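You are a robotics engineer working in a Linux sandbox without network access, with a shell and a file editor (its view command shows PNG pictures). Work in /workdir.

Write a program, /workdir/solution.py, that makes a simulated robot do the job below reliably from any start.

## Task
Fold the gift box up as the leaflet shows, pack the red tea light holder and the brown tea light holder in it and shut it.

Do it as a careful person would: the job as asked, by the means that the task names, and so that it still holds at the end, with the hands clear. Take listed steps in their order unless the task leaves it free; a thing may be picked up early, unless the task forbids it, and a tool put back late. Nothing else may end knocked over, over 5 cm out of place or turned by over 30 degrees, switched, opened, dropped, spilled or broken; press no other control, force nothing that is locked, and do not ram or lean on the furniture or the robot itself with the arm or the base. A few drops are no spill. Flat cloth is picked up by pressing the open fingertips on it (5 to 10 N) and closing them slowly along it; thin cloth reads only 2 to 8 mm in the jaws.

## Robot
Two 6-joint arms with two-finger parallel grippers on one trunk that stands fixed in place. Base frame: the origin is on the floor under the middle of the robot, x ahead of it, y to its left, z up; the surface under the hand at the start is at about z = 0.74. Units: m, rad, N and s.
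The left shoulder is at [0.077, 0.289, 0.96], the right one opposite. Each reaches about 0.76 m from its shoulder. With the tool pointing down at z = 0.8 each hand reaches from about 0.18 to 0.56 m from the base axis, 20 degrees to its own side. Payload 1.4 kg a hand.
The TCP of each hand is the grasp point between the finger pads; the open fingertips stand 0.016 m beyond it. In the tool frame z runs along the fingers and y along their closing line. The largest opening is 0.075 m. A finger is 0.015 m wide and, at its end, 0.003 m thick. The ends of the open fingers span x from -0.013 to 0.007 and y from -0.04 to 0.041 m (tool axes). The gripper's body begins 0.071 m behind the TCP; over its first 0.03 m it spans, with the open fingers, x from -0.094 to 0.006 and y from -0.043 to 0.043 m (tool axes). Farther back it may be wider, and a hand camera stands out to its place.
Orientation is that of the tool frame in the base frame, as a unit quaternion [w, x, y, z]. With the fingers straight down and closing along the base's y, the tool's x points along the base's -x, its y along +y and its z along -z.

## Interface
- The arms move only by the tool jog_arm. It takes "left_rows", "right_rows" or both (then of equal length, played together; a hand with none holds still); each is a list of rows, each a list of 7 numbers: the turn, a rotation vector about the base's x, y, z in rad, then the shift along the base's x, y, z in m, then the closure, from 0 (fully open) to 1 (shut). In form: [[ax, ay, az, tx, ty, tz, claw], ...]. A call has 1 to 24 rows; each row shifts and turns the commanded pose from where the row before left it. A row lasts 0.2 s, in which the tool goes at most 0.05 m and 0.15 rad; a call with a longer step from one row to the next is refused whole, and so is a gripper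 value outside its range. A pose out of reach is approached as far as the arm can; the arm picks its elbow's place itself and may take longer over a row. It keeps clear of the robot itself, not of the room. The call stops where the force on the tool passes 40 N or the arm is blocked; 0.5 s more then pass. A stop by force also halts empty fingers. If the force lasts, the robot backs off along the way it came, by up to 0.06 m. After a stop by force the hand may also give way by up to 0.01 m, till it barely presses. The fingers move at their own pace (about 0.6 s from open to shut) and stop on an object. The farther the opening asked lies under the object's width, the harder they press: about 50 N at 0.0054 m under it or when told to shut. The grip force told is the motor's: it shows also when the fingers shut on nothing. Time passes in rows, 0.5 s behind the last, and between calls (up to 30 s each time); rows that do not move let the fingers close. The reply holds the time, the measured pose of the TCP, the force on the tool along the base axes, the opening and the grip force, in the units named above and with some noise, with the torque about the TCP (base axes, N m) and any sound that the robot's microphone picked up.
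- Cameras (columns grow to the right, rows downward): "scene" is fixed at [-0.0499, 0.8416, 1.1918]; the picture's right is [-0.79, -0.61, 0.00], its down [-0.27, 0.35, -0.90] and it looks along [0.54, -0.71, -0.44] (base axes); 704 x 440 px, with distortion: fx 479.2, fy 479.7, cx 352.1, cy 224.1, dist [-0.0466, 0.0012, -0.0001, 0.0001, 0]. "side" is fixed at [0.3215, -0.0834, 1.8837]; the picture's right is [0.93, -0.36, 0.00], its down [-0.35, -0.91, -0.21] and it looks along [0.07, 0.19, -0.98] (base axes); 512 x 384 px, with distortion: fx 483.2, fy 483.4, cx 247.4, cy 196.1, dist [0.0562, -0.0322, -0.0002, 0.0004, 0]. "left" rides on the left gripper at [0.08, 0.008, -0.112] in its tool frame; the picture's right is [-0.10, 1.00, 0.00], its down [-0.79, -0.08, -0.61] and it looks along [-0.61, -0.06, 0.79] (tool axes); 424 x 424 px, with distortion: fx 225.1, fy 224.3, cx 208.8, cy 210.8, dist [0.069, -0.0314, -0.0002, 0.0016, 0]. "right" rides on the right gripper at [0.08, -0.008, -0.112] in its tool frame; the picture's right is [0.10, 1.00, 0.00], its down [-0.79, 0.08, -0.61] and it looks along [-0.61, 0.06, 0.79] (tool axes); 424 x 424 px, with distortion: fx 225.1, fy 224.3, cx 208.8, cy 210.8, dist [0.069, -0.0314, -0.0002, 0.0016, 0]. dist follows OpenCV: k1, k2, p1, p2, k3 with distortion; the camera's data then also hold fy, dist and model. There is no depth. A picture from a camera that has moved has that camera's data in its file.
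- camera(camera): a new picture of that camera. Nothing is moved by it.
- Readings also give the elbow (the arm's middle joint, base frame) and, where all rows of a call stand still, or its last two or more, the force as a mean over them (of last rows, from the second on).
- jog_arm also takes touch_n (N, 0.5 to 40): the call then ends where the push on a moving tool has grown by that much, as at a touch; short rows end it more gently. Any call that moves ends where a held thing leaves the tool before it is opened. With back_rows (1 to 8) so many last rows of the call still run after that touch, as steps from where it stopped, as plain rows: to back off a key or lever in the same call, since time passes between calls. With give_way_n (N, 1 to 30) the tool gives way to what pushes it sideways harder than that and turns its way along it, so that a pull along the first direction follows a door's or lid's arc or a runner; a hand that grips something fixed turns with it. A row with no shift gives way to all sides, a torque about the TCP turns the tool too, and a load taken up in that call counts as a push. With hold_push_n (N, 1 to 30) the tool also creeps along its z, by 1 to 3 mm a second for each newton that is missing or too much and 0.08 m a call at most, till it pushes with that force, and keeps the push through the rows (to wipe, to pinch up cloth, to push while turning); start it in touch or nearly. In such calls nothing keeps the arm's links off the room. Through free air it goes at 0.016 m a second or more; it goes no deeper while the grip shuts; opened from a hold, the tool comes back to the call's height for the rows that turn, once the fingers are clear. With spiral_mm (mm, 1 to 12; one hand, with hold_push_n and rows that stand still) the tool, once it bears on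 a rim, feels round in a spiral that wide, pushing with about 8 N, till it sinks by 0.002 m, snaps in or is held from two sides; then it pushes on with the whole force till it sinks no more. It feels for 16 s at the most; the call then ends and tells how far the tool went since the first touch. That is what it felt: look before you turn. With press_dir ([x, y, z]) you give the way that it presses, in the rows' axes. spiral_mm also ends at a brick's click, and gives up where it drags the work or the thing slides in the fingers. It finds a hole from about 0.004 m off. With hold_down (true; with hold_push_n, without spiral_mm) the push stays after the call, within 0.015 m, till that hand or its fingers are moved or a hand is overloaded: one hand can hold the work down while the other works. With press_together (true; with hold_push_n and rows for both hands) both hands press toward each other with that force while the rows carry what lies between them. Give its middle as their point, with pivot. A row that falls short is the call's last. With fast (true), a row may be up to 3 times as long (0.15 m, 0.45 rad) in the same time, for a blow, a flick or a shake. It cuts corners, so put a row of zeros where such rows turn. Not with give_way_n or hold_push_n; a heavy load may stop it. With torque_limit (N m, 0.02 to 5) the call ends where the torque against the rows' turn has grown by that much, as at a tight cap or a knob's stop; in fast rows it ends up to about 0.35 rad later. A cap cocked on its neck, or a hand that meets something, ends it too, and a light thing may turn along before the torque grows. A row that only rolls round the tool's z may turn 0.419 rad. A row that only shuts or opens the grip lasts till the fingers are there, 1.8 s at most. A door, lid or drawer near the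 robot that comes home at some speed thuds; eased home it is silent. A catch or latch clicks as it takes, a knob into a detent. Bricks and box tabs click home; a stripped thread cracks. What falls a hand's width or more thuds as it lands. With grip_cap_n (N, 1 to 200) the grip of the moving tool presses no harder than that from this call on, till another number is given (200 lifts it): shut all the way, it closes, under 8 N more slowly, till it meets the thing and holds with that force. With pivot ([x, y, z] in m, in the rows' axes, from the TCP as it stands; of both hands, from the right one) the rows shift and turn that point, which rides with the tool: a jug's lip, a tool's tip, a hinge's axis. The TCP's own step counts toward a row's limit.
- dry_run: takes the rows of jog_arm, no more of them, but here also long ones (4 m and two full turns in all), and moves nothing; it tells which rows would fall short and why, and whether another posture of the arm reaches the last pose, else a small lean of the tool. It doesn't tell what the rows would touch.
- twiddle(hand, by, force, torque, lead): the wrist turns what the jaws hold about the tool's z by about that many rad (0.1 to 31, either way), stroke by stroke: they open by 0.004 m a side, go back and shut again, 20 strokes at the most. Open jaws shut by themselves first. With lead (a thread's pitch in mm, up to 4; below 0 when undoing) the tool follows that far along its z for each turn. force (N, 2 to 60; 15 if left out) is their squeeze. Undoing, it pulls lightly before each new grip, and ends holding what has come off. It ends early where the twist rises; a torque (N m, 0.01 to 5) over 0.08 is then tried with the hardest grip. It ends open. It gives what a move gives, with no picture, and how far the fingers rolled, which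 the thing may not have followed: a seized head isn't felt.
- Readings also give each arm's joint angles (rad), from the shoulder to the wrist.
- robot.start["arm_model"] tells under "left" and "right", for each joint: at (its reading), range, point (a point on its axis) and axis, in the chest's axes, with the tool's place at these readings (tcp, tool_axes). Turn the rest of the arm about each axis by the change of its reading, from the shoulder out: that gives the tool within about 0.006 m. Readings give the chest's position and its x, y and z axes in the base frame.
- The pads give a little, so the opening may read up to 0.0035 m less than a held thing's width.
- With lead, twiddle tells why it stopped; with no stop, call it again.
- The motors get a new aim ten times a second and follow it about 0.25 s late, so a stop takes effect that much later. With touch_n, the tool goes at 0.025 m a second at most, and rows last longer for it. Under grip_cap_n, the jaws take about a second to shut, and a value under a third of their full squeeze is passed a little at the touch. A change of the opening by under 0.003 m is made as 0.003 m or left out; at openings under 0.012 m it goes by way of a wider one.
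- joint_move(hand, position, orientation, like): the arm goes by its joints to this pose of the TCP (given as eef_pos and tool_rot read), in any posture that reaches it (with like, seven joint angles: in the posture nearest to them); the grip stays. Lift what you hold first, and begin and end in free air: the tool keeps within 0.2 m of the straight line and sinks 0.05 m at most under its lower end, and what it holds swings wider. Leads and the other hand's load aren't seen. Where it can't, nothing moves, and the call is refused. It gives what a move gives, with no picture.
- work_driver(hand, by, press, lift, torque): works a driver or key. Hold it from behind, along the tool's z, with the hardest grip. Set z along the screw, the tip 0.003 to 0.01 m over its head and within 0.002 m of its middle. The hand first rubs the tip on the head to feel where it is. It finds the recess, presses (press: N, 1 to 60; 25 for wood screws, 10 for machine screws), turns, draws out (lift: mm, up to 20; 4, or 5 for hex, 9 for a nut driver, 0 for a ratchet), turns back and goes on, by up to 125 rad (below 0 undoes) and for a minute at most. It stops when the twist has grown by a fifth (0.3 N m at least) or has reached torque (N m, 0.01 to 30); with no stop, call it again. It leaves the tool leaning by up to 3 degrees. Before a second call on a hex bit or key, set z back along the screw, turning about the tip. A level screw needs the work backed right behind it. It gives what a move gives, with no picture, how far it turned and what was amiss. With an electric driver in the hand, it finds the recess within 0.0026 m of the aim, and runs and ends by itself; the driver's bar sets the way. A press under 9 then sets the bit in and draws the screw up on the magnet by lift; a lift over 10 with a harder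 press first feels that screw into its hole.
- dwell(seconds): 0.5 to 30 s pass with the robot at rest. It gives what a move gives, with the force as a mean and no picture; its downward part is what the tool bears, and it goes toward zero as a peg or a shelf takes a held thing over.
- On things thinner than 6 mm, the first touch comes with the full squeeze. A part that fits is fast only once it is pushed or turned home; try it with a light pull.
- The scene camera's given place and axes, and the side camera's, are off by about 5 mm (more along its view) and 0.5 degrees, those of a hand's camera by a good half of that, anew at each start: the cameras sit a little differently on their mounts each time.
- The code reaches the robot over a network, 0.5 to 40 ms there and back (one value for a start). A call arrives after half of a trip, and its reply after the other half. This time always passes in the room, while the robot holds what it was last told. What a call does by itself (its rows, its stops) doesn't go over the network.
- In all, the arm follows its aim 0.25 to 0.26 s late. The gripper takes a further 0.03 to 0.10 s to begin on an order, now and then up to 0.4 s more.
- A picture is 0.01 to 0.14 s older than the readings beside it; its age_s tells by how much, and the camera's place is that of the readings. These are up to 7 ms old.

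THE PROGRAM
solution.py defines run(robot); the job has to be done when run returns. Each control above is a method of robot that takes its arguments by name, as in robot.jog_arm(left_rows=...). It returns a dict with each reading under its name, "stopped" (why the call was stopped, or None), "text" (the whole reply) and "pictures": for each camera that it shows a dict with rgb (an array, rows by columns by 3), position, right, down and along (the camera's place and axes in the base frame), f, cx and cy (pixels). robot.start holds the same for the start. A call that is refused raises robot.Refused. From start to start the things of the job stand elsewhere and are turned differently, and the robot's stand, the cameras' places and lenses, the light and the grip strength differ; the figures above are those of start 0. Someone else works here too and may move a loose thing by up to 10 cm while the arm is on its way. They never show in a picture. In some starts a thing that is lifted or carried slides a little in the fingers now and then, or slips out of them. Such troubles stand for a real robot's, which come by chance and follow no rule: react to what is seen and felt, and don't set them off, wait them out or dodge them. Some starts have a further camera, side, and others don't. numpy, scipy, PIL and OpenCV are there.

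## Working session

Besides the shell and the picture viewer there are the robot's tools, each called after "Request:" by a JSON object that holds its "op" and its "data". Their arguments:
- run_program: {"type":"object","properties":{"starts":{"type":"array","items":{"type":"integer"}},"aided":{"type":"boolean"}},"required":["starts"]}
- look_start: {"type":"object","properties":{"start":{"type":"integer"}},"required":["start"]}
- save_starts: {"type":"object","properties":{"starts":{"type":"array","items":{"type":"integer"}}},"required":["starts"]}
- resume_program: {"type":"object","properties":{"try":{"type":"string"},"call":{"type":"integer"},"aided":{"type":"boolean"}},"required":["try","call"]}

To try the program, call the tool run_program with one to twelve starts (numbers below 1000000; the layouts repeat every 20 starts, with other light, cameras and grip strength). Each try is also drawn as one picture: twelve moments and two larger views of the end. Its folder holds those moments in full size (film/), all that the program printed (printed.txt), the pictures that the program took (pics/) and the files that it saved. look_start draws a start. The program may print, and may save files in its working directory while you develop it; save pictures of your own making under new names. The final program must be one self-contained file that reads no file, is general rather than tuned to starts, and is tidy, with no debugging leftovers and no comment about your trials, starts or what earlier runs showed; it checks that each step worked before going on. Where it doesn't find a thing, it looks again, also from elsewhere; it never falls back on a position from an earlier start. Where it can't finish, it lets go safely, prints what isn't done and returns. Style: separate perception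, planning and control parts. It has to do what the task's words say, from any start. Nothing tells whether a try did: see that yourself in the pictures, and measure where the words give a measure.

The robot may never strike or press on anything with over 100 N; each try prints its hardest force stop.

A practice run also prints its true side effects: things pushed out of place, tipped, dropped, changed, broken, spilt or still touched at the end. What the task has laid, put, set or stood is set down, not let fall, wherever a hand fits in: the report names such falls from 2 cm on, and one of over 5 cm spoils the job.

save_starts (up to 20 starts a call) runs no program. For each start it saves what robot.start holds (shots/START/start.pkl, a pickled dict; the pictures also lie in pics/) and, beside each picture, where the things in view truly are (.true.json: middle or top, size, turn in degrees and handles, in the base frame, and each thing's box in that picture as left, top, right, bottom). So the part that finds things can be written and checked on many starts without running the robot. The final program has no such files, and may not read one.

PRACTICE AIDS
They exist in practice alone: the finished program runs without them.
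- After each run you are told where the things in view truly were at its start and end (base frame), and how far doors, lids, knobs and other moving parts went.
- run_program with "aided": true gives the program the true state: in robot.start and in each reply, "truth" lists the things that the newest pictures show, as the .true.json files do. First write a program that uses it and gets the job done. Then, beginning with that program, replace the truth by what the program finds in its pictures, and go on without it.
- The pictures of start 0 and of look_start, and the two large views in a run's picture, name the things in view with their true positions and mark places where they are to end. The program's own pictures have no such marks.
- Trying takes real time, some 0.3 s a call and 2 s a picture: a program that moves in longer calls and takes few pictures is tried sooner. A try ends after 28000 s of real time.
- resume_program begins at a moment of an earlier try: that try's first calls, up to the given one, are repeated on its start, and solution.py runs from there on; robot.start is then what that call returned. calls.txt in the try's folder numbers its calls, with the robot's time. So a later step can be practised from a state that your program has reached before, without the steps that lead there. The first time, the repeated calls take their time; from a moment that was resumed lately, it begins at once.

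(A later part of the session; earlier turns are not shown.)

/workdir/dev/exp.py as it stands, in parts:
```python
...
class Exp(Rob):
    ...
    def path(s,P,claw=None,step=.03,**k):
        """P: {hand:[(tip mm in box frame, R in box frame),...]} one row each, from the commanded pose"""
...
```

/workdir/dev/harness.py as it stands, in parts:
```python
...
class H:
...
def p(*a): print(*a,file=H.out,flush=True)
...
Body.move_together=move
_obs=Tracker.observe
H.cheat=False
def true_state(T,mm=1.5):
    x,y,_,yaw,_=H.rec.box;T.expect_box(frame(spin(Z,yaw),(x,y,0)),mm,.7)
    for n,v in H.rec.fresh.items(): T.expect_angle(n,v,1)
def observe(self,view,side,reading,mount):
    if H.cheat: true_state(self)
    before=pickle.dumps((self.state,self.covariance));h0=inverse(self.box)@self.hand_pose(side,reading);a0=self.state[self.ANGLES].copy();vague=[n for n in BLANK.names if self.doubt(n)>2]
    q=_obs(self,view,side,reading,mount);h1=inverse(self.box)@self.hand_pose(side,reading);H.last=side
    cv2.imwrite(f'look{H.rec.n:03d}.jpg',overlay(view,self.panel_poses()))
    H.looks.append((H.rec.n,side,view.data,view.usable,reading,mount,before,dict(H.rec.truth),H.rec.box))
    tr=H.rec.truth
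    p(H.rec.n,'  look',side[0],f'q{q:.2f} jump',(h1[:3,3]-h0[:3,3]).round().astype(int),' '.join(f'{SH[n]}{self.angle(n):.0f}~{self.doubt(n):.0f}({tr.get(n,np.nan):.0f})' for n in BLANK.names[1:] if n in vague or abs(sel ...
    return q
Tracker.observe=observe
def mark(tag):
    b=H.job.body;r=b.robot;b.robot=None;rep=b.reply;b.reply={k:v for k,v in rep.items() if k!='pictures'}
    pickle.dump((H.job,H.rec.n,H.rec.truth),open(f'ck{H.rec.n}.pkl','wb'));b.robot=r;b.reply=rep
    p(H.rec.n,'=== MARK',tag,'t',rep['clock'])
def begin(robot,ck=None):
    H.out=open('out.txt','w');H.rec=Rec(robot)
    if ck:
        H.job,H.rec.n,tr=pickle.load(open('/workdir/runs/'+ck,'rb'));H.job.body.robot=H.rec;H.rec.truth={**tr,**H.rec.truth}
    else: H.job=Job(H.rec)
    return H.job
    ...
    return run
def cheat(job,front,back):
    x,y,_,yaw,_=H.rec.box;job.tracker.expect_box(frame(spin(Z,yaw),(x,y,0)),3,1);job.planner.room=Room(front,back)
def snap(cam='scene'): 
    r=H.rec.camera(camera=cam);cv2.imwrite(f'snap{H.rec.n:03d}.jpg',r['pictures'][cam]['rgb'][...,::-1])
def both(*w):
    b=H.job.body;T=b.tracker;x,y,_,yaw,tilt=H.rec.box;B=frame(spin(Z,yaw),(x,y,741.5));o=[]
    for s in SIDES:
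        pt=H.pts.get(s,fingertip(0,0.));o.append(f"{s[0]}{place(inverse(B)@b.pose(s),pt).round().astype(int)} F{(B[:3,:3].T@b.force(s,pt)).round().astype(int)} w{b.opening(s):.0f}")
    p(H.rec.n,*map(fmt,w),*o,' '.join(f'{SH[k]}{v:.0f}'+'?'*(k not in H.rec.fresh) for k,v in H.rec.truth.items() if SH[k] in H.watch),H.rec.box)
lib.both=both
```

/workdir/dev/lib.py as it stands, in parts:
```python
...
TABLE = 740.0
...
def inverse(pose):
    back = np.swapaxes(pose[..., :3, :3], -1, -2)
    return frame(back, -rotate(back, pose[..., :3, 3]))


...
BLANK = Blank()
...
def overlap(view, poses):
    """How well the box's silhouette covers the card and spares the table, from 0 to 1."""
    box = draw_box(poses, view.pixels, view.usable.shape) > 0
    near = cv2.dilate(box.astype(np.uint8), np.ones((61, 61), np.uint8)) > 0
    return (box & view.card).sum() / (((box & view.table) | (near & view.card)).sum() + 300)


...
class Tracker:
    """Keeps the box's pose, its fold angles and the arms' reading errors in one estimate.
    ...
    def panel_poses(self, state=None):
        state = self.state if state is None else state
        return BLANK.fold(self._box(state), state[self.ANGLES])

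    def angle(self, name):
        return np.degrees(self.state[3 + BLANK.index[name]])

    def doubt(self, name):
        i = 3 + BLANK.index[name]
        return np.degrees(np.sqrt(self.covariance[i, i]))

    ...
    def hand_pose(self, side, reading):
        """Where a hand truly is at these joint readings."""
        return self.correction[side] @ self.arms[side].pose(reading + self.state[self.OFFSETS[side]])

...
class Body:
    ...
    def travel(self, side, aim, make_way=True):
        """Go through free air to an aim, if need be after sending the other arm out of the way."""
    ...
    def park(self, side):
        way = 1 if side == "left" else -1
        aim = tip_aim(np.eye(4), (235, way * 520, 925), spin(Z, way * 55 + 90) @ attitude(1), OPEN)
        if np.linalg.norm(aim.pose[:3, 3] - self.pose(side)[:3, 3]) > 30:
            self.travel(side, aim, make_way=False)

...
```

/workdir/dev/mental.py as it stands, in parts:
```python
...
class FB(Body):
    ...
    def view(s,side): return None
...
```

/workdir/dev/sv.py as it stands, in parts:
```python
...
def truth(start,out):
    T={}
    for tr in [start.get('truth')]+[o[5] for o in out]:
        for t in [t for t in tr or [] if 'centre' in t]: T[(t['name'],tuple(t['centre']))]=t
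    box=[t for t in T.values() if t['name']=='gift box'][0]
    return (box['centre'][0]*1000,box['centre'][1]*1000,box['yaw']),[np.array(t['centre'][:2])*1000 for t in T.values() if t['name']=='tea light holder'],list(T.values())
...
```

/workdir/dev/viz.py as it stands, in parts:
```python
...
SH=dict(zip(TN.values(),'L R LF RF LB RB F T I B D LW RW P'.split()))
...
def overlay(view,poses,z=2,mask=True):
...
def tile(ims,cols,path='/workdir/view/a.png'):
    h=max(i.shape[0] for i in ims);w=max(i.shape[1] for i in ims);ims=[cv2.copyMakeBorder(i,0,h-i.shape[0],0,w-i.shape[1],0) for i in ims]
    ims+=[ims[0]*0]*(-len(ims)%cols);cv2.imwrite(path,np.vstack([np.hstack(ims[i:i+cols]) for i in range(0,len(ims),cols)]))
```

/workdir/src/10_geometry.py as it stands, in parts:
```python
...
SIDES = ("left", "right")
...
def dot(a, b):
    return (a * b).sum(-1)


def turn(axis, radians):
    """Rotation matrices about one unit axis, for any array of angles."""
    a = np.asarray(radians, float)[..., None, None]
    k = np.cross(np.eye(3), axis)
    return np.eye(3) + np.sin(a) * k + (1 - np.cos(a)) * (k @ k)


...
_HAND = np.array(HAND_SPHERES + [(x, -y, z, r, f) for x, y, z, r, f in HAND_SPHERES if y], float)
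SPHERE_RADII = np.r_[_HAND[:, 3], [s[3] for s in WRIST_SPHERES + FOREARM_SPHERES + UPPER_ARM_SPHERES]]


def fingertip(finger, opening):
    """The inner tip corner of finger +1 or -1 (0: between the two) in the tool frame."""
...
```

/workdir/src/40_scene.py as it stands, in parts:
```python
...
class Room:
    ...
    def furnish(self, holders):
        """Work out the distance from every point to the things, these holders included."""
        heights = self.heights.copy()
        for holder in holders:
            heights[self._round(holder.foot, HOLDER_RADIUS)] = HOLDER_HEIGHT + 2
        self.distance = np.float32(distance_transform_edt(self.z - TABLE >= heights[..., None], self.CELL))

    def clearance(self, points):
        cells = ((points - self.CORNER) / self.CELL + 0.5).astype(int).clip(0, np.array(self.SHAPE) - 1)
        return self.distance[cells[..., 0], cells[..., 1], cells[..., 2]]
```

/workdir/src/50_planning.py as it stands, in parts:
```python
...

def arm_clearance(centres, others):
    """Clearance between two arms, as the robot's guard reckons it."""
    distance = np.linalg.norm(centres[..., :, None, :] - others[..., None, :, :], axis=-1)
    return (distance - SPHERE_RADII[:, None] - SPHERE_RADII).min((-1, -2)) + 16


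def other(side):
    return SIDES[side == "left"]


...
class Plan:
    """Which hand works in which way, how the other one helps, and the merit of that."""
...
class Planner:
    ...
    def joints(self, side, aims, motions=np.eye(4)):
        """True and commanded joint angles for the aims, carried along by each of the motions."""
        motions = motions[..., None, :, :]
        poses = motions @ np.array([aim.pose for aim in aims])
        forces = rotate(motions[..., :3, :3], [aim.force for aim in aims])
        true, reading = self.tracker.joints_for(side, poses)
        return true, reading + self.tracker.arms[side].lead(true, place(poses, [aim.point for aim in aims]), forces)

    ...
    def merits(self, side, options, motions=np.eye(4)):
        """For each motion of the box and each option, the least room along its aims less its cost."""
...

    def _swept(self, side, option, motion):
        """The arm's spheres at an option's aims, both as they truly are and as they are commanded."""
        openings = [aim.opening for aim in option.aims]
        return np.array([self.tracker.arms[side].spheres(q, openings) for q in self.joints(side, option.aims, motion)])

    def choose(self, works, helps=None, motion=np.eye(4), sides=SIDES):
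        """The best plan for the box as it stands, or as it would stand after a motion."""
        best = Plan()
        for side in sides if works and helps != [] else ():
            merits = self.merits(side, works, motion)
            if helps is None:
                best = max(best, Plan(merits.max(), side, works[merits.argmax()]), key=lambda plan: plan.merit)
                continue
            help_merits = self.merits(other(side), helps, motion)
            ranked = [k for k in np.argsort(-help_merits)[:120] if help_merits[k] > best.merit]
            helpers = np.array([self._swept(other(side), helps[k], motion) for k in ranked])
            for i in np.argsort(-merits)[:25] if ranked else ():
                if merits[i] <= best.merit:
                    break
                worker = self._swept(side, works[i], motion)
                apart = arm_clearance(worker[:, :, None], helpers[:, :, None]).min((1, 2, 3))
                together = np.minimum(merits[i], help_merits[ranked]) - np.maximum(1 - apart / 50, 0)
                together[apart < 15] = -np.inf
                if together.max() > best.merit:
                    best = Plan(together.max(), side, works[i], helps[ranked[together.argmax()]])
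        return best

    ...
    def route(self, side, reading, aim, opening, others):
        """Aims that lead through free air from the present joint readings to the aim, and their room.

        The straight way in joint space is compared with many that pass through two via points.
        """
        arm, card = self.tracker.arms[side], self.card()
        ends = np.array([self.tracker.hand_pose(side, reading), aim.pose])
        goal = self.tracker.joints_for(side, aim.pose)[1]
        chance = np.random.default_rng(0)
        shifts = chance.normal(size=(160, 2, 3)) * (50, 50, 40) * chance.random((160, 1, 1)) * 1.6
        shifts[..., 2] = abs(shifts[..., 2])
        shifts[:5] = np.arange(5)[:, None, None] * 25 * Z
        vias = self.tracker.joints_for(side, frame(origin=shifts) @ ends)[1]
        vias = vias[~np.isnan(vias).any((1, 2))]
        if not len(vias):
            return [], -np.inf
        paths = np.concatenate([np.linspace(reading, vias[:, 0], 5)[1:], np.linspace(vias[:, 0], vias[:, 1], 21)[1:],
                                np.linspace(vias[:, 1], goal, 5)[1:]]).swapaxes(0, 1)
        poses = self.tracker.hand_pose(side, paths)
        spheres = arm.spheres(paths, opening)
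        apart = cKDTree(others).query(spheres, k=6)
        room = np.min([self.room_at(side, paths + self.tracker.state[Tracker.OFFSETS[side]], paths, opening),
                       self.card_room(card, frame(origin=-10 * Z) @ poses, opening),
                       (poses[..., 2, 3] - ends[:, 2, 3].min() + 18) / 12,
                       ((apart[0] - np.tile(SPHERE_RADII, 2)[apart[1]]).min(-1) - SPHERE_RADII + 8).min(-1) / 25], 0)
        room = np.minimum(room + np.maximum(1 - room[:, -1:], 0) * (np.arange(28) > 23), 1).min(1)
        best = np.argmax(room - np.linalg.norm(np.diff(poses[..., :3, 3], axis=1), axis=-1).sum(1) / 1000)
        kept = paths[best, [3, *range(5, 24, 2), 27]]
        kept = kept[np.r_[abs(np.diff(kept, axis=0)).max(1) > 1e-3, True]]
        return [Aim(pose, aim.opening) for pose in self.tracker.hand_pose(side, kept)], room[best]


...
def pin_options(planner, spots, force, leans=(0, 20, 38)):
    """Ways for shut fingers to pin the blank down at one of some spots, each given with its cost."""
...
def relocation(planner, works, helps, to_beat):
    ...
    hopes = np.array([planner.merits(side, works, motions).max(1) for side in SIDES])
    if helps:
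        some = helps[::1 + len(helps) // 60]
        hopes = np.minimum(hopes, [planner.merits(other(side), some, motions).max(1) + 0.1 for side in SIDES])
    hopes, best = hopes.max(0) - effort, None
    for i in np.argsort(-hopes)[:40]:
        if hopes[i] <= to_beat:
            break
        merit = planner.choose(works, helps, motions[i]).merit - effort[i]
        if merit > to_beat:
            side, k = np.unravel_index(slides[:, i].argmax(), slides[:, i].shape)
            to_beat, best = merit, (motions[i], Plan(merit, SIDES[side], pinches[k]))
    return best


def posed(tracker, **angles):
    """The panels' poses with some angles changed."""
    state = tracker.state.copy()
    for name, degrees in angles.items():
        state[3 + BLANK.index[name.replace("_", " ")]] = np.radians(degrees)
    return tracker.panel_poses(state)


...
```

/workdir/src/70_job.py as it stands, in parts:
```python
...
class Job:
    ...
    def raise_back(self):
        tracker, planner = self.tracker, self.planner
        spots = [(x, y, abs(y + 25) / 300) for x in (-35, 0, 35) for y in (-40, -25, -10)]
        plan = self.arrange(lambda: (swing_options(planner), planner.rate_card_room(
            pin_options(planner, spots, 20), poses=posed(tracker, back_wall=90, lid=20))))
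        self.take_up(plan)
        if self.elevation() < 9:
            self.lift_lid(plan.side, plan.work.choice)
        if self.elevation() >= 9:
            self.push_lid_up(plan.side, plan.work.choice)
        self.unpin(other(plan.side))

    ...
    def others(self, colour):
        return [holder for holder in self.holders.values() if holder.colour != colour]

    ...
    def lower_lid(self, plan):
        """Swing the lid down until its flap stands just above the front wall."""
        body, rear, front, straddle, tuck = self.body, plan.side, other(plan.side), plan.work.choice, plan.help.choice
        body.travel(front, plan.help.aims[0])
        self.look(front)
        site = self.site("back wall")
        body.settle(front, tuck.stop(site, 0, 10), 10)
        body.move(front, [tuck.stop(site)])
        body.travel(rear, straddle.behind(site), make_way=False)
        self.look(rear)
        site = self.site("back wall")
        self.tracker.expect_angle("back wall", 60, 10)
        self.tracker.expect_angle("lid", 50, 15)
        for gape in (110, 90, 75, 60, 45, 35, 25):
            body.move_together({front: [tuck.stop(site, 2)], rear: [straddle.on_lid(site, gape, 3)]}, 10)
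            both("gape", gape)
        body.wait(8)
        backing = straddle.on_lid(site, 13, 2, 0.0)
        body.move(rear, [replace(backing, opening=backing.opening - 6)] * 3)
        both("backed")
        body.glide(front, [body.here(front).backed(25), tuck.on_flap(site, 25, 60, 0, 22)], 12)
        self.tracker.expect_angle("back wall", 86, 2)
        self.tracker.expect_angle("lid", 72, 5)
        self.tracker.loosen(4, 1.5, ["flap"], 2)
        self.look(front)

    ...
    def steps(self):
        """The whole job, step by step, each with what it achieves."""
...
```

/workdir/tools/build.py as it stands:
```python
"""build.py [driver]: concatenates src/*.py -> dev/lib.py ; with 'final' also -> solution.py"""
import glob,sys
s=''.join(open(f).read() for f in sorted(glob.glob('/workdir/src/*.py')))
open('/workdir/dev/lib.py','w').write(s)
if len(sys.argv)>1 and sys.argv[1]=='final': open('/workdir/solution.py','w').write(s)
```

```bash
cd /workdir && export OMP_NUM_THREADS=1 OPENBLAS_NUM_THREADS=1 && python3 - <<'E'
s=open('src/50_planning.py').read()
a=s.index("def arm_clearance");b=s.index("def other(side)")
s=s[:a]+'''def arm_clearance(centres, others):
    """Clearance between two arms, as the robot's guard reckons it."""
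    a, b = np.float32(centres[..., BULKY, :] - 500), np.float32(others[..., BULKY, :] - 500)
    squares = dot(a, a)[..., :, None] + dot(b, b)[..., None, :] - 2 * a @ np.swapaxes(b, -1, -2)
    radii = np.float32(SPHERE_RADII[BULKY])
    return (np.sqrt(abs(squares)) - (radii[:, None] + radii)).min((-1, -2)) + 16


'''+s[b:]
a=s.index("    def _swept(");b=s.index("    def choose(")
s=s[:a]+'''    def _swept(self, side, options, motion):
        """For each option, the arm's spheres at its aims, both as they truly are and as they are commanded."""
        aims = [aim for option in options for aim in option.aims]
        spheres = self.tracker.arms[side].spheres(np.array(self.joints(side, aims, motion)), [a.opening for a in aims])
        return spheres.reshape(2, len(options), -1, *spheres.shape[-2:]).swapaxes(0, 1)

'''+s[b:]
s=s.replace('''            helpers = np.array([self._swept(other(side), helps[k], motion) for k in ranked])
            for i in np.argsort(-merits)[:25] if ranked else ():
                if merits[i] <= best.merit:
                    break
                worker = self._swept(side, works[i], motion)
''','''            if not ranked or merits.max() <= best.merit:
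                continue
            helpers = self._swept(other(side), [helps[k] for k in ranked], motion)
            for i in np.argsort(-merits)[:25]:
                if merits[i] <= best.merit:
                    break
                worker = self._swept(side, [works[i]], motion)[0]
''')
s=s.replace("    def choose(self, works, helps=None, motion=np.eye(4), sides=SIDES):","    def choose(self, works, helps=None, motion=np.eye(4), sides=SIDES, to_beat=-np.inf):").replace('''        best = Plan()
        for side in sides if works''','''        best = Plan(to_beat)
        for side in sides if works''').replace("planner.choose(works, helps, motions[i]).merit - effort[i]\n        if merit > to_beat:","planner.choose(works, helps, motions[i], to_beat=to_beat + effort[i]).merit - effort[i]\n        if merit > to_beat + 0.01:")
s=s.replace('''                       (poses[..., 2, 3] - ends[:, 2, 3].min() + 18) / 12,
                       ((apart[0] - np.tile(SPHERE_RADII, 2)[apart[1]]).min(-1) - SPHERE_RADII + 8).min(-1) / 25], 0)
        room = np.minimum(room + np.maximum(1 - room[:, -1:], 0) * (np.arange(28) > 23), 1).min(1)
''','''                       (poses[..., 2, 3] - ends[:, 2, 3].min() + 18) / 12], 0)
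        room += np.maximum(1 - room[:, -1:], 0) * (np.arange(28) > 23)
        apart = ((apart[0] - np.tile(SPHERE_RADII, 2)[apart[1]]).min(-1) - SPHERE_RADII + 10).min(-1) / 25
        room = np.minimum(np.minimum(room, apart), 1).min(1)
''')
open('src/50_planning.py','w').write(s)
s=open('src/10_geometry.py').read()
s=s.replace('''UPPER_ARM_SPHERES]]

''','''UPPER_ARM_SPHERES]]
BULKY = (SPHERE_RADII > 12) | (SPHERE_RADII == 5)

''')
s=s.replace("    k = np.cross(np.eye(3), axis)\n","    k = np.array([[0, -axis[2], axis[1]], [axis[2], 0, -axis[0]], [-axis[1], axis[0], 0]])\n")
open('src/10_geometry.py','w').write(s)
s=open('src/70_job.py').read()
s=s.replace('''        spots = [(x, y, abs(y + 25) / 300) for x in (-35, 0, 35) for y in (-40, -25, -10)]''','''        spots = [(x, y, abs(y + 20) / 300) for x in (-35, 0, 35) for y in (-35, -22, -10)]''').replace("pin_options(planner, spots, 20), poses=posed(tracker, back_wall=90, lid=20))))","pin_options(planner, spots, 20, (0, 11, 22, 34)), poses=posed(tracker, back_wall=90, lid=14))), 0.3)")
open('src/70_job.py','w').write(s)
E
python3 tools/build.py; timeout 575 python3 dev/mental.py all 2>&1 | cut -c1-700
```

```text
0 (27s) S:l1.0 S:l0.9 E:r0.8 E:[l>330,98,15] r0.8 E:[l>330,98,-0] l0.9 E:l0.9 T:[l>384,131,0] l0.9 F:l0.9 R:[l>384,98,0] r0.7 W:l1.0 W:l0.9 P:l0.9 B:l0.4 H:<r1.0 p0 box> H:<r0.7 p-38 box> D:l1.0
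1 (28s) S:l0.6 S:[l>276,164,45] l0.6 E:[l>294,131,30] r0.8 r0.8 E:l0.6 r0.8 E:[l>330,98,0] l0.9 E:l0.9 T:[l>330,98,15] r0.9 F:[l>330,32,15] r0.9 R:r0.7 W:l0.7 W:[l>366,164,0] l1.0 P:l0.9 B:[l>366,98,0] l0.4 H:<l0.7 p14 box> H:<r0.8 p0 box> D:l0.9
2 (29s) S:l1.0 S:[l>366,164,15] l1.0 E:l0.5 r0.8 E:[l>330,98,15] r0.8 E:[l>366,164,15] l0.9 E:l0.9 T:l0.9 F:l0.7 R:[l>348,131,15] r0.6 W:l0.7 W:[l>366,131,0] l1.0 P:l0.9 B:l0.4 H:<l1.0 p0 box> H:<r0.8 p-27 box> D:l1.0
3 (25s) S:r1.0 S:[l>366,65,15] l1.0 E:r0.8 E:r0.8 E:l0.7 l0.9 E:l0.9 T:r0.9 !arms-0:stroke F:r0.7 R:r0.7 W:l1.0 W:[l>402,32,15] l1.0 P:l0.9 B:[l>384,-1,0] l0.4 H:<r0.7 p-38 box> H:<r1.0 p0 box> D:l1.0
4 (31s) S:l0.9 S:[l>276,164,45] l0.6 E:[l>276,131,30] r0.8 E:r0.8 E:[l>312,164,0] l0.9 E:l0.9 T:l0.1 F:l0.1 R:[l>294,164,0] r0.7 W:l0.9 W:[l>366,197,0] l1.0 P:l0.9 B:[l>366,131,0] l0.4 H:<l1.0 p0 box> H:<r0.8 p-27 box> D:l0.9
5 (27s) S:l0.8 S:[l>276,65,45] l0.6 E:[l>276,-1,15] r0.8 E:r0.8 E:[l>330,65,-0] l0.8 E:l0.9 T:[l>330,65,15] r0.9 F:r0.7 R:r0.5 W:l0.7 W:[l>240,-67,-30] r0.9 P:l0.5 B:[l>348,-1,-0] l0.4 H:<r0.7 p14 box> H:<r1.0 p0 box> D:l1.0
6 (36s) S:l1.0 S:l0.9 E:l0.7 E:[l>312,197,-15] r0.8 [l>330,230,-15] l0.7 E:l0.9 E:l0.9 T:[l>366,230,-0] l0.9 F:l0.9 R:[l>294,164,0] r0.7 W:l0.9 W:[l>402,131,0] l1.0 P:l0.9 B:[l>402,98,0] l0.4 H:<l1.0 p0 box> H:<l0.9 p-14 box> D:l1.0 HITCH(no free way) l1.0 HITCH(no free way) l1.0 HITCH(no free way) l1.0 HITCH(no free way) UNFINISHED the lid is not shut
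7 (31s) S:l0.7 S:[l>276,164,45] l0.6 E:[l>294,131,30] r0.8 r0.8 E:[l>276,131,15] r0.8 E:[l>312,131,0] l0.9 E:l0.9 T:[l>330,131,15] r0.7 F:l0.1 R:r0.6 W:[l>240,197,-15] l1.0 W:[l>366,197,-0] l1.0 P:l0.9 B:[l>366,131,0] l0.4 H:<r0.6 p14 box> H:<l1.0 p0 box> D:l0.9
8 (35s) S:l0.0 S:[l>276,263,45] l0.2 E:[l>312,263,-0] l0.6 E:[l>258,197,0] r0.8 E:[l>312,263,0] l0.9 E:l0.9 T:l0.1 F:[l>330,263,0] l0.4 R:[l>294,164,0] r0.7 W:l0.9 W:[l>294,263,-15] l1.0 P:l0.7 B:[l>366,131,-0] l0.4 H:<l1.0 p0 box> H:<l0.9 p-14 box> D:l0.9 HITCH(no free way) l0.9 HITCH(no free way) l0.9 HITCH(no free way) l0.9 HITCH(no free way) UNFINISHED the lid is not shut
9 (32s) S:l1.0 S:[l>366,197,15] l1.0 E:[l>348,131,30] r0.9 E:[l>312,98,30] r0.8 E:[l>366,164,15] l0.9 E:l0.9 T:l0.9 F:l0.7 R:[l>348,131,15] r0.6 W:l0.7 W:[l>366,131,0] l1.0 P:l0.9 B:l0.4 H:<l1.0 p0 box> H:<l0.8 p-27 box> D:l1.0 HITCH(no free way) l1.0 HITCH(no free way) l1.0 HITCH(no free way) l1.0 HITCH(no free way) UNFINISHED the lid is not shut
10 (38s) S:l0.7 S:[l>330,164,15] l0.4 E:[l>294,164,30] r0.8 E:l0.6 r0.6 [l>240,197,45] l0.8 E:[l>312,197,-0] l0.9 E:l0.9 T:l0.1 F:[l>330,263,0] l0.4 R:[l>294,164,0] r0.7 W:l0.9 W:[l>294,263,-15] l1.0 P:l0.7 B:[l>366,131,-0] l0.4 H:<l1.0 p0 box> H:<l0.9 p-14 box> D:l0.9 HITCH(no free way) l0.9 HITCH(no free way) l0.9 HITCH(no free way) l0.9 HITCH(no free way) UNFINISHED the lid is not shut
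11 (26s) S:l1.0 S:l0.6 E:l0.7 E:[l>330,131,0] r0.8 E:l0.9 E:l0.9 T:[l>384,131,0] l0.9 F:l0.9 R:[l>384,98,0] r0.7 W:l1.0 W:l0.9 P:l0.9 B:l0.4 H:<l1.0 p0 box> H:<l0.8 p-27 box> D:l1.0 HITCH(no free way) l1.0 HITCH(no free way) l1.0 HITCH(no free way) l1.0 HITCH(no free way) UNFINISHED the lid is not shut
12 (25s) S:r1.0 S:[l>366,65,15] l1.0 E:r0.8 E:r0.8 E:l0.7 l0.9 E:l0.9 T:r0.9 !arms-0:stroke F:r0.7 R:r0.7 W:l1.0 W:[l>402,32,15] l1.0 P:l0.9 B:[l>384,-1,0] l0.4 H:<r1.0 p0 box> H:<r1.0 p0 box> D:l1.0
13 (34s) S:l0.0 S:[l>276,164,45] l0.6 E:[l>294,131,30] r0.8 r0.8 E:l0.6 r0.8 E:[l>330,98,0] l0.9 E:l0.9 T:[l>330,98,15] r0.9 F:[l>330,65,15] r0.7 R:r0.7 W:l0.7 W:[l>366,197,0] l1.0 P:l0.9 B:[l>366,131,0] l0.4 H:<l1.0 p0 box> H:<l0.8 p-27 box> D:l0.9 HITCH(no free way) l0.9 HITCH(no free way) l0.9 HITCH(no free way) l0.9 HITCH(no free way) UNFINISHED the lid is not shut
14 (30s) S:l1.0 S:[l>384,98,30] l1.0 E:r0.9 E:l0.6 r0.6 [l>366,65,30] r0.8 E:l0.7 l0.7 E:l0.9 T:r0.9 F:r0.9 R:r0.7 W:l0.5 W:[l>438,32,15] l1.0 P:l0.9 B:[l>438,-1,15] l0.4 H:<r0.8 p-27 box> H:<r0.9 p-14 box> D:l1.0
15 (28s) S:l0.9 S:[l>384,32,30] l1.0 E:r0.8 E:[l>348,32,30] r0.8 E:[l>294,32,-15] l0.9 E:l0.9 T:[l>366,32,-15] l0.9 F:l0.9 R:r0.7 W:l0.8 W:l0.8 P:l0.9 B:[l>384,-34,-0] l0.4 H:<r1.0 p0 box> H:<r1.0 p0 box> D:l1.0
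16 (13s) S:l0.8 S:l0.6 E:r0.8 E:r0.8 E:r0.8 E:l0.9 T:r0.9 F:r0.9 R:r0.7 W:l1.0 W:[l>438,-34,15] l1.0 P:l0.9 B:l0.3 H:<r1.0 p0 box> H:<r0.9 p-14 box> D:l0.9
17 (20s) S:l0.9 S:l0.6 E:r0.8 E:r0.8 E:l0.7 l0.8 E:l0.9 T:r0.9 F:r0.9 R:r0.7 W:l1.0 W:[l>438,-1,15] l1.0 P:l0.9 B:l0.3 H:<r1.0 p0 box> H:<r0.9 p-14 box> D:l0.9
18 (23s) S:l0.9 S:l0.9 E:r0.8 E:l0.6 r0.8 E:[l>330,98,0] l0.9 E:l0.9 T:[l>384,98,0] l0.9 F:l0.9 R:r0.7 W:[l>348,98,0] l1.0 W:l0.7 !guard-4:stroke P:l0.5 B:[l>348,32,0] l0.4 H:<r1.0 p0 box> H:<r1.0 p0 box> D:l1.0
19 (24s) S:l0.9 S:[l>366,65,15] l1.0 E:r0.8 E:r0.8 E:l0.7 l0.9 E:l0.9 T:r0.9 !arms-0:stroke F:r0.7 R:r0.7 W:l1.0 W:[l>402,32,15] l1.0 P:l0.8 B:[l>384,32,0] l0.4 H:<r1.0 p0 box> H:<r1.0 p0 box> D:l1.0
```

```bash
cd /workdir && export OMP_NUM_THREADS=1 OPENBLAS_NUM_THREADS=1 && python3 - <<'E'
s=open('src/50_planning.py').read()
s=s.replace("* (50, 50, 40) * chance.random((160, 1, 1)) * 1.6","* (80, 80, 110) * chance.random((160, 1, 1))").replace("shifts[:5] = np.arange(5)[:, None, None] * 25 * Z","shifts[:8] = np.arange(8)[:, None, None] * 25 * Z")
open('src/50_planning.py','w').write(s)
s=open('src/70_job.py').read()
s=s.replace("        body.travel(front, plan.help.aims[0])\n","        body.park(rear)\n        body.travel(front, plan.help.aims[0])\n")
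open('src/70_job.py','w').write(s)
s=open('dev/harness.py').read()
a=s.index("_obs=Tracker.observe");b=s.index("def mark(tag)")
s=s[:a]+'''_obs=Tracker.observe
def observe(self,view,search=0.):
    side,reading=view.side,view.reading
    before=(self.state.copy(),self.covariance.copy(),dict(self.correction));h0=inverse(self.box)@self.hand_pose(side,reading);vague=[n for n in BLANK.names if self.doubt(n)>2]
    ok=_obs(self,view,search);h1=inverse(self.box)@self.hand_pose(side,reading);H.last=side
    cv2.imwrite(f'look{H.rec.n:03d}.jpg',overlay(view,self.panel_poses()))
    tr=H.rec.truth
    H.looks.append((H.rec.n,side,view.data,np.packbits(view.usable),reading,view.mount,before,dict(tr),H.rec.box,search,np.median(H.job.body.table_colours[side],0),set(H.rec.fresh)))
    e=np.r_[self.state[:2],np.degrees(self.state[2])]-np.array(H.rec.box or (0,)*5)[[0,1,3]]
    p(H.rec.n,'  look',side[0],f'q{self.quality:.2f}/{overlap(view,self.panel_poses()):.2f} j{(h1[:3,3]-h0[:3,3]).round().astype(int)}',' '.join(f'{SH[n]}{self.angle(n):.0f}~{self.doubt(n):.0f}({tr.get(n,np.nan):.0f}{"?"*(n not in H.rec.fresh)})' for n in BLANK.names[1:] if n in vague or (n in H.rec.fresh and abs(self.angle(n)-tr[n])>3)),'err',e.round().astype(int))
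    return ok
Tracker.observe=observe
'''+s[b:]
a=s.index("def cheat(");b=s.index("def snap(")
s=s[:a]+s[b:]
s=s.replace("if SH[k] in H.watch),H.rec.box)","if SH[k] in 'B D LW RW P'.split()),H.rec.box)")
s+='''TAGS='survey S1 S2 E1 E2 E3 E4 T F R W1 W2 P B H1 H2 D'.split()+['x']*9
def drive(robot,ck=None,first=None,last=None):
    j=begin(robot,ck);on=first is None
    try:
        for tag,step in zip(TAGS,j.steps()):
            on=on or tag==first
            if not on: continue
            step();mark(tag)
            if tag==last: break
    except Unfinished as e: p('UNFINISHED',e);mark('fail')
    snap()
    return j
'''
s=s.replace("p(H.rec.n,'=== MARK',tag,'t',rep['clock'])","p(H.rec.n,'=== MARK',tag,'t',round(rep['clock']),' '.join(f'{SH[k]}{v:.0f}' for k,v in H.rec.truth.items() if abs(v)>1.5),H.rec.box)")
open('dev/harness.py','w').write(s)
s=open('src/40_scene.py').read()
s=s.replace("self.distance = np.float32(distance_transform_edt(self.z - TABLE >= heights[..., None], self.CELL))","self.distance = np.uint8(distance_transform_edt(self.z - TABLE >= heights[..., None], self.CELL).clip(0, 255))")
open('src/40_scene.py','w').write(s)
s=open('src/40_scene.py').read()
s=s.replace("return self.distance[cells[..., 0], cells[..., 1], cells[..., 2]]","return self.distance[cells[..., 0], cells[..., 1], cells[..., 2]].astype(float)")
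open('src/40_scene.py','w').write(s)
E
python3 tools/build.py; python3 dev/mental.py 6 9 | cut -c1-400
cat > solution.py <<'E'
import sys; sys.path.insert(0,'/workdir/dev')
from harness import *
@guarded
def run(robot):
    drive(robot)
E
```

```text
6 (31s) S:l1.0 S:l0.9 E:l0.7 E:[l>312,197,-15] r0.8 [l>330,230,-15] l0.7 E:l0.9 E:l0.9 T:[l>366,230,-0] l0.9 F:l0.9 R:[l>294,164,0] r0.7 W:l0.9 W:[l>402,131,0] l1.0 P:l0.9 B:[l>402,98,0] l0.4 H:<l1.0 p0 box> H:<l0.9 p-14 box> D:l1.0
9 (28s) S:l1.0 S:[l>366,197,15] l1.0 E:[l>348,131,30] r0.9 E:[l>312,98,30] r0.8 E:[l>366,164,15] l0.9 E:l0.9 T:l0.9 F:l0.7 R:[l>348,131,15] r0.6 W:l0.7 W:[l>366,131,0] l1.0 P:l0.9 B:l0.4 H:<l1.0 p0 box> H:<l0.8 p-27 box> D:l1.0
```

Request:
{"op": "run_program", "data": {"starts": [35,31], "aided": true}}

```text
start 35: the program ran to its end; ended at 672 s after 324 calls; force stops 2, the hardest at 40 N; side effects: none; picture: runs/050_start35/film.png
truly, at the start (base frame, m): gift box middle [0.368, 0.016, 0.741], turned 3.0 degrees; tea light holder middle [0.296, -0.259, 0.749], turned -158.0 degrees; gift box inside top [0.368, 0.017, 0.743], turned 3.0 degrees; tea light holder middle [0.489, -0.215, 0.749], turned 74.0 degrees; gift box left side middle [0.257, 0.009, 0.741], turned to 0.0 degrees (shut 90.0, open 0.0); gift box left back ear middle [0.252, 0.114, 0.741], turned to 0.0 degrees (shut 90.0, open 0.0); gift box left front ear middle [0.264, -0.098, 0.741], turned to -0.0 degrees (shut 90.0, open 0.0); gift box front wall middle [0.374, -0.09, 0.741], turned to -0.0 degrees (shut 90.0, open 0.0); gift box back wall middle [0.362, 0.121, 0.741], turned to -0.0 degrees (shut 90.0, open 0.0); gift box wall top middle [0.376, -0.117, 0.741], turned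 to -0.0 degrees (shut 90.0, open 0.0); gift box inner wall middle [0.377, -0.144, 0.741], turned to 0.0 degrees (shut 90.0, open 0.0); maple band middle [0.325, -0.393, 0.746], turned -90.0 degrees; gift box left lid wing middle [0.256, 0.219, 0.741], turned to 0.0 degrees (shut 90.0, open 0.0); gift box right side middle [0.478, 0.022, 0.741], turned to 0.0 degrees (shut 90.0, open 0.0); mill head middle [0.435, -0.393, 0.759], turned -90.0 degrees; gift box lid middle [0.356, 0.222, 0.741], turned to 0.0 degrees (shut 90.0, open 0.0)
truly, at the end (base frame, m): gift box middle [0.325, 0.009, 0.741], turned 32.0 degrees; tea light holder middle [0.296, -0.259, 0.749], turned -158.0 degrees; gift box inside top [0.324, 0.011, 0.743], turned 32.0 degrees; tea light holder middle [0.489, -0.215, 0.749], turned 74.0 degrees; gift box left front ear middle [0.318, -0.092, 0.768], turned to 83.1 degrees (shut 90.0, open 0.0); gift box wall top middle [0.395, -0.104, 0.742], turned to -0.0 degrees (shut 90.0, open 0.0); gift box inner wall middle [0.409, -0.127, 0.742], turned to -0.0 degrees (shut 90.0, open 0.0); gift box front wall middle [0.381, -0.081, 0.742], turned to 0.1 degrees (shut 90.0, open 0.0); gift box left side middle [0.25, -0.037, 0.766], turned to 85.9 degrees (shut 90.0, open 0.0); gift box right front ear middle [0.468, -0.029, 0.76], turned to -1.4 degrees (shut 90.0, open 0.0); maple band middle [0.325, -0.393, 0.746], turned -90.0 degrees; gift box left back ear middle [0.192, 0.05, 0.765], turned to -7.6 degrees (shut 90.0, open 0.0); gift box back wall middle [0.27, 0.099, 0.741], turned to 0.0 degrees (shut 90.0, open 0.0); gift box right back ear middle [0.356, 0.152, 0.76], turned to 0.1 degrees (shut 90.0, open 0.0); gift box right side middle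 [0.411, 0.062, 0.761], turned to 51.9 degrees (shut 90.0, open 0.0); mill head middle [0.435, -0.393, 0.759], turned -90.0 degrees
truly, parts that move: gift box left side turns from 90 (shut) to 0 (open) degrees: 0 at the start, 0 to 143.7 on the way, 85.9 at the end; gift box left back ear turns from 90 (shut) to 0 (open) degrees: 0 at the start, -21.4 to 0.3 on the way, -7.6 at the end; gift box left front ear turns from 90 (shut) to 0 (open) degrees: -0 at the start, -21.4 to 139.6 on the way, 83.1 at the end; gift box front wall turns from 90 (shut) to 0 (open) degrees: -0 at the start, -0 to 0.2 on the way, 0.1 at the end; gift box back wall turns from 90 (shut) to 0 (open) degrees: -0 at the start, -0.3 to 0.2 on the way, 0 at the end; gift box wall top turns from 90 (shut) to 0 (open) degrees: -0 at the start, -0 to -0 on the way, -0 at the end; gift box inner wall turns from 90 (shut) to 0 (open) degrees: 0 at the start, 0 to 0 on the way, -0 at the end; gift box left lid wing turns from 90 (shut) to 0 (open) degrees: 0 at the start, 0 to 0 on the way, -0 at the end

start 31: the program ran to its end; ended at 995 s after 529 calls; force stops 5, the hardest at 40 N; side effects: none; picture: runs/050_start31/film.png
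truly, at the start (base frame, m): gift box middle [0.389, 0.175, 0.741], turned 4.0 degrees; tea light holder middle [0.292, -0.126, 0.749], turned 93.0 degrees; gift box inside top [0.389, 0.177, 0.743], turned 4.0 degrees; tea light holder middle [0.441, -0.125, 0.749], turned 115.0 degrees; gift box left side middle [0.279, 0.168, 0.741], turned to 0.0 degrees (shut 90.0, open 0.0); gift box back wall middle [0.382, 0.281, 0.741], turned to -0.0 degrees (shut 90.0, open 0.0); gift box front wall middle [0.397, 0.07, 0.741], turned to -0.0 degrees (shut 90.0, open 0.0); maple band middle [0.325, -0.243, 0.746], turned -90.0 degrees; gift box left back ear middle [0.272, 0.273, 0.741], turned to 0.0 degrees (shut 90.0, open 0.0); gift box left front ear middle [0.286, 0.06, 0.741], turned to -0.0 degrees (shut 90.0, open 0.0); gift box wall top middle [0.399, 0.042, 0.741], turned to -0.0 degrees (shut 90.0, open 0.0); gift box right side middle [0.5, 0.183, 0.741], turned to 0.0 degrees (shut 90.0, open 0.0); gift box inner wall middle [0.4, 0.016, 0.741], turned to 0.0 degrees (shut 90.0, open 0.0); mill head middle [0.435, -0.243, 0.759], turned -90.0 degrees; gift box right back ear middle [0.492, 0.288, 0.741], turned to 0.0 degrees (shut 90.0, open 0.0); gift box right front ear middle [0.507, 0.076, 0.741], turned to -0.0 degrees (shut 90.0, open 0.0)
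truly, at the end (base frame, m): gift box middle [0.311, 0.083, 0.741], turned -1.0 degrees; tea light holder middle [0.292, -0.126, 0.749], turned 93.0 degrees; gift box inside top [0.312, 0.085, 0.743], turned -1.0 degrees; tea light holder middle [0.441, -0.125, 0.749], turned 115.0 degrees; gift box back wall middle [0.314, 0.189, 0.741], turned to 0.0 degrees (shut 90.0, open 0.0); gift box inner wall middle [0.309, -0.035, 0.792], turned to 4.1 degrees (shut 90.0, open 0.0); gift box left back ear middle [0.25, 0.166, 0.769], turned to 82.7 degrees (shut 90.0, open 0.0); gift box right back ear middle [0.377, 0.164, 0.769], turned to 82.4 degrees (shut 90.0, open 0.0); gift box wall top middle [0.309, -0.041, 0.765], turned to 73.0 degrees (shut 90.0, open 0.0); gift box front wall middle [0.309, -0.02, 0.752], turned to 25.2 degrees (shut 90.0, open 0.0); gift box right front ear middle [0.373, -0.007, 0.769], turned to 67.5 degrees (shut 90.0, open 0.0); gift box left front ear middle [0.249, 0.003, 0.769], turned to 83.9 degrees (shut 90.0, open 0.0); gift box left side middle [0.222, 0.085, 0.765], turned to 82.2 degrees (shut 90.0, open 0.0); gift box right side middle [0.402, 0.082, 0.765], turned to 81.0 degrees (shut 90.0, open 0.0); gift box lid middle [0.316, 0.29, 0.742], turned to -0.0 degrees (shut 90.0, open 0.0); gift box left lid wing middle [0.215, 0.295, 0.742], turned to 0.1 degrees (shut 90.0, open 0.0)
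truly, parts that move: gift box left side turns from 90 (shut) to 0 (open) degrees: 0 at the start, 0 to 140.8 on the way, 82.2 at the end; gift box back wall turns from 90 (shut) to 0 (open) degrees: -0 at the start, -2.3 to 0.7 on the way, 0 at the end; gift box front wall turns from 90 (shut) to 0 (open) degrees: -0 at the start, -0.9 to 45 on the way, 25.2 at the end; gift box left back ear turns from 90 (shut) to 0 (open) degrees: 0 at the start, -13.1 to 140.4 on the way, 82.7 at the end; gift box left front ear turns from 90 (shut) to 0 (open) degrees: -0 at the start, -13.1 to 140.8 on the way, 83.9 at the end; gift box wall top turns from 90 (shut) to 0 (open) degrees: -0 at the start, -0.1 to 142.3 on the way, 73 at the end; gift box right side turns from 90 (shut) to 0 (open) degrees: 0 at the start, 0 to 142.7 on the way, 81 at the end; gift box inner wall turns from 90 (shut) to 0 (open) degrees: 0 at the start, 0 to 17.3 on the way, 4.1 at the end
```

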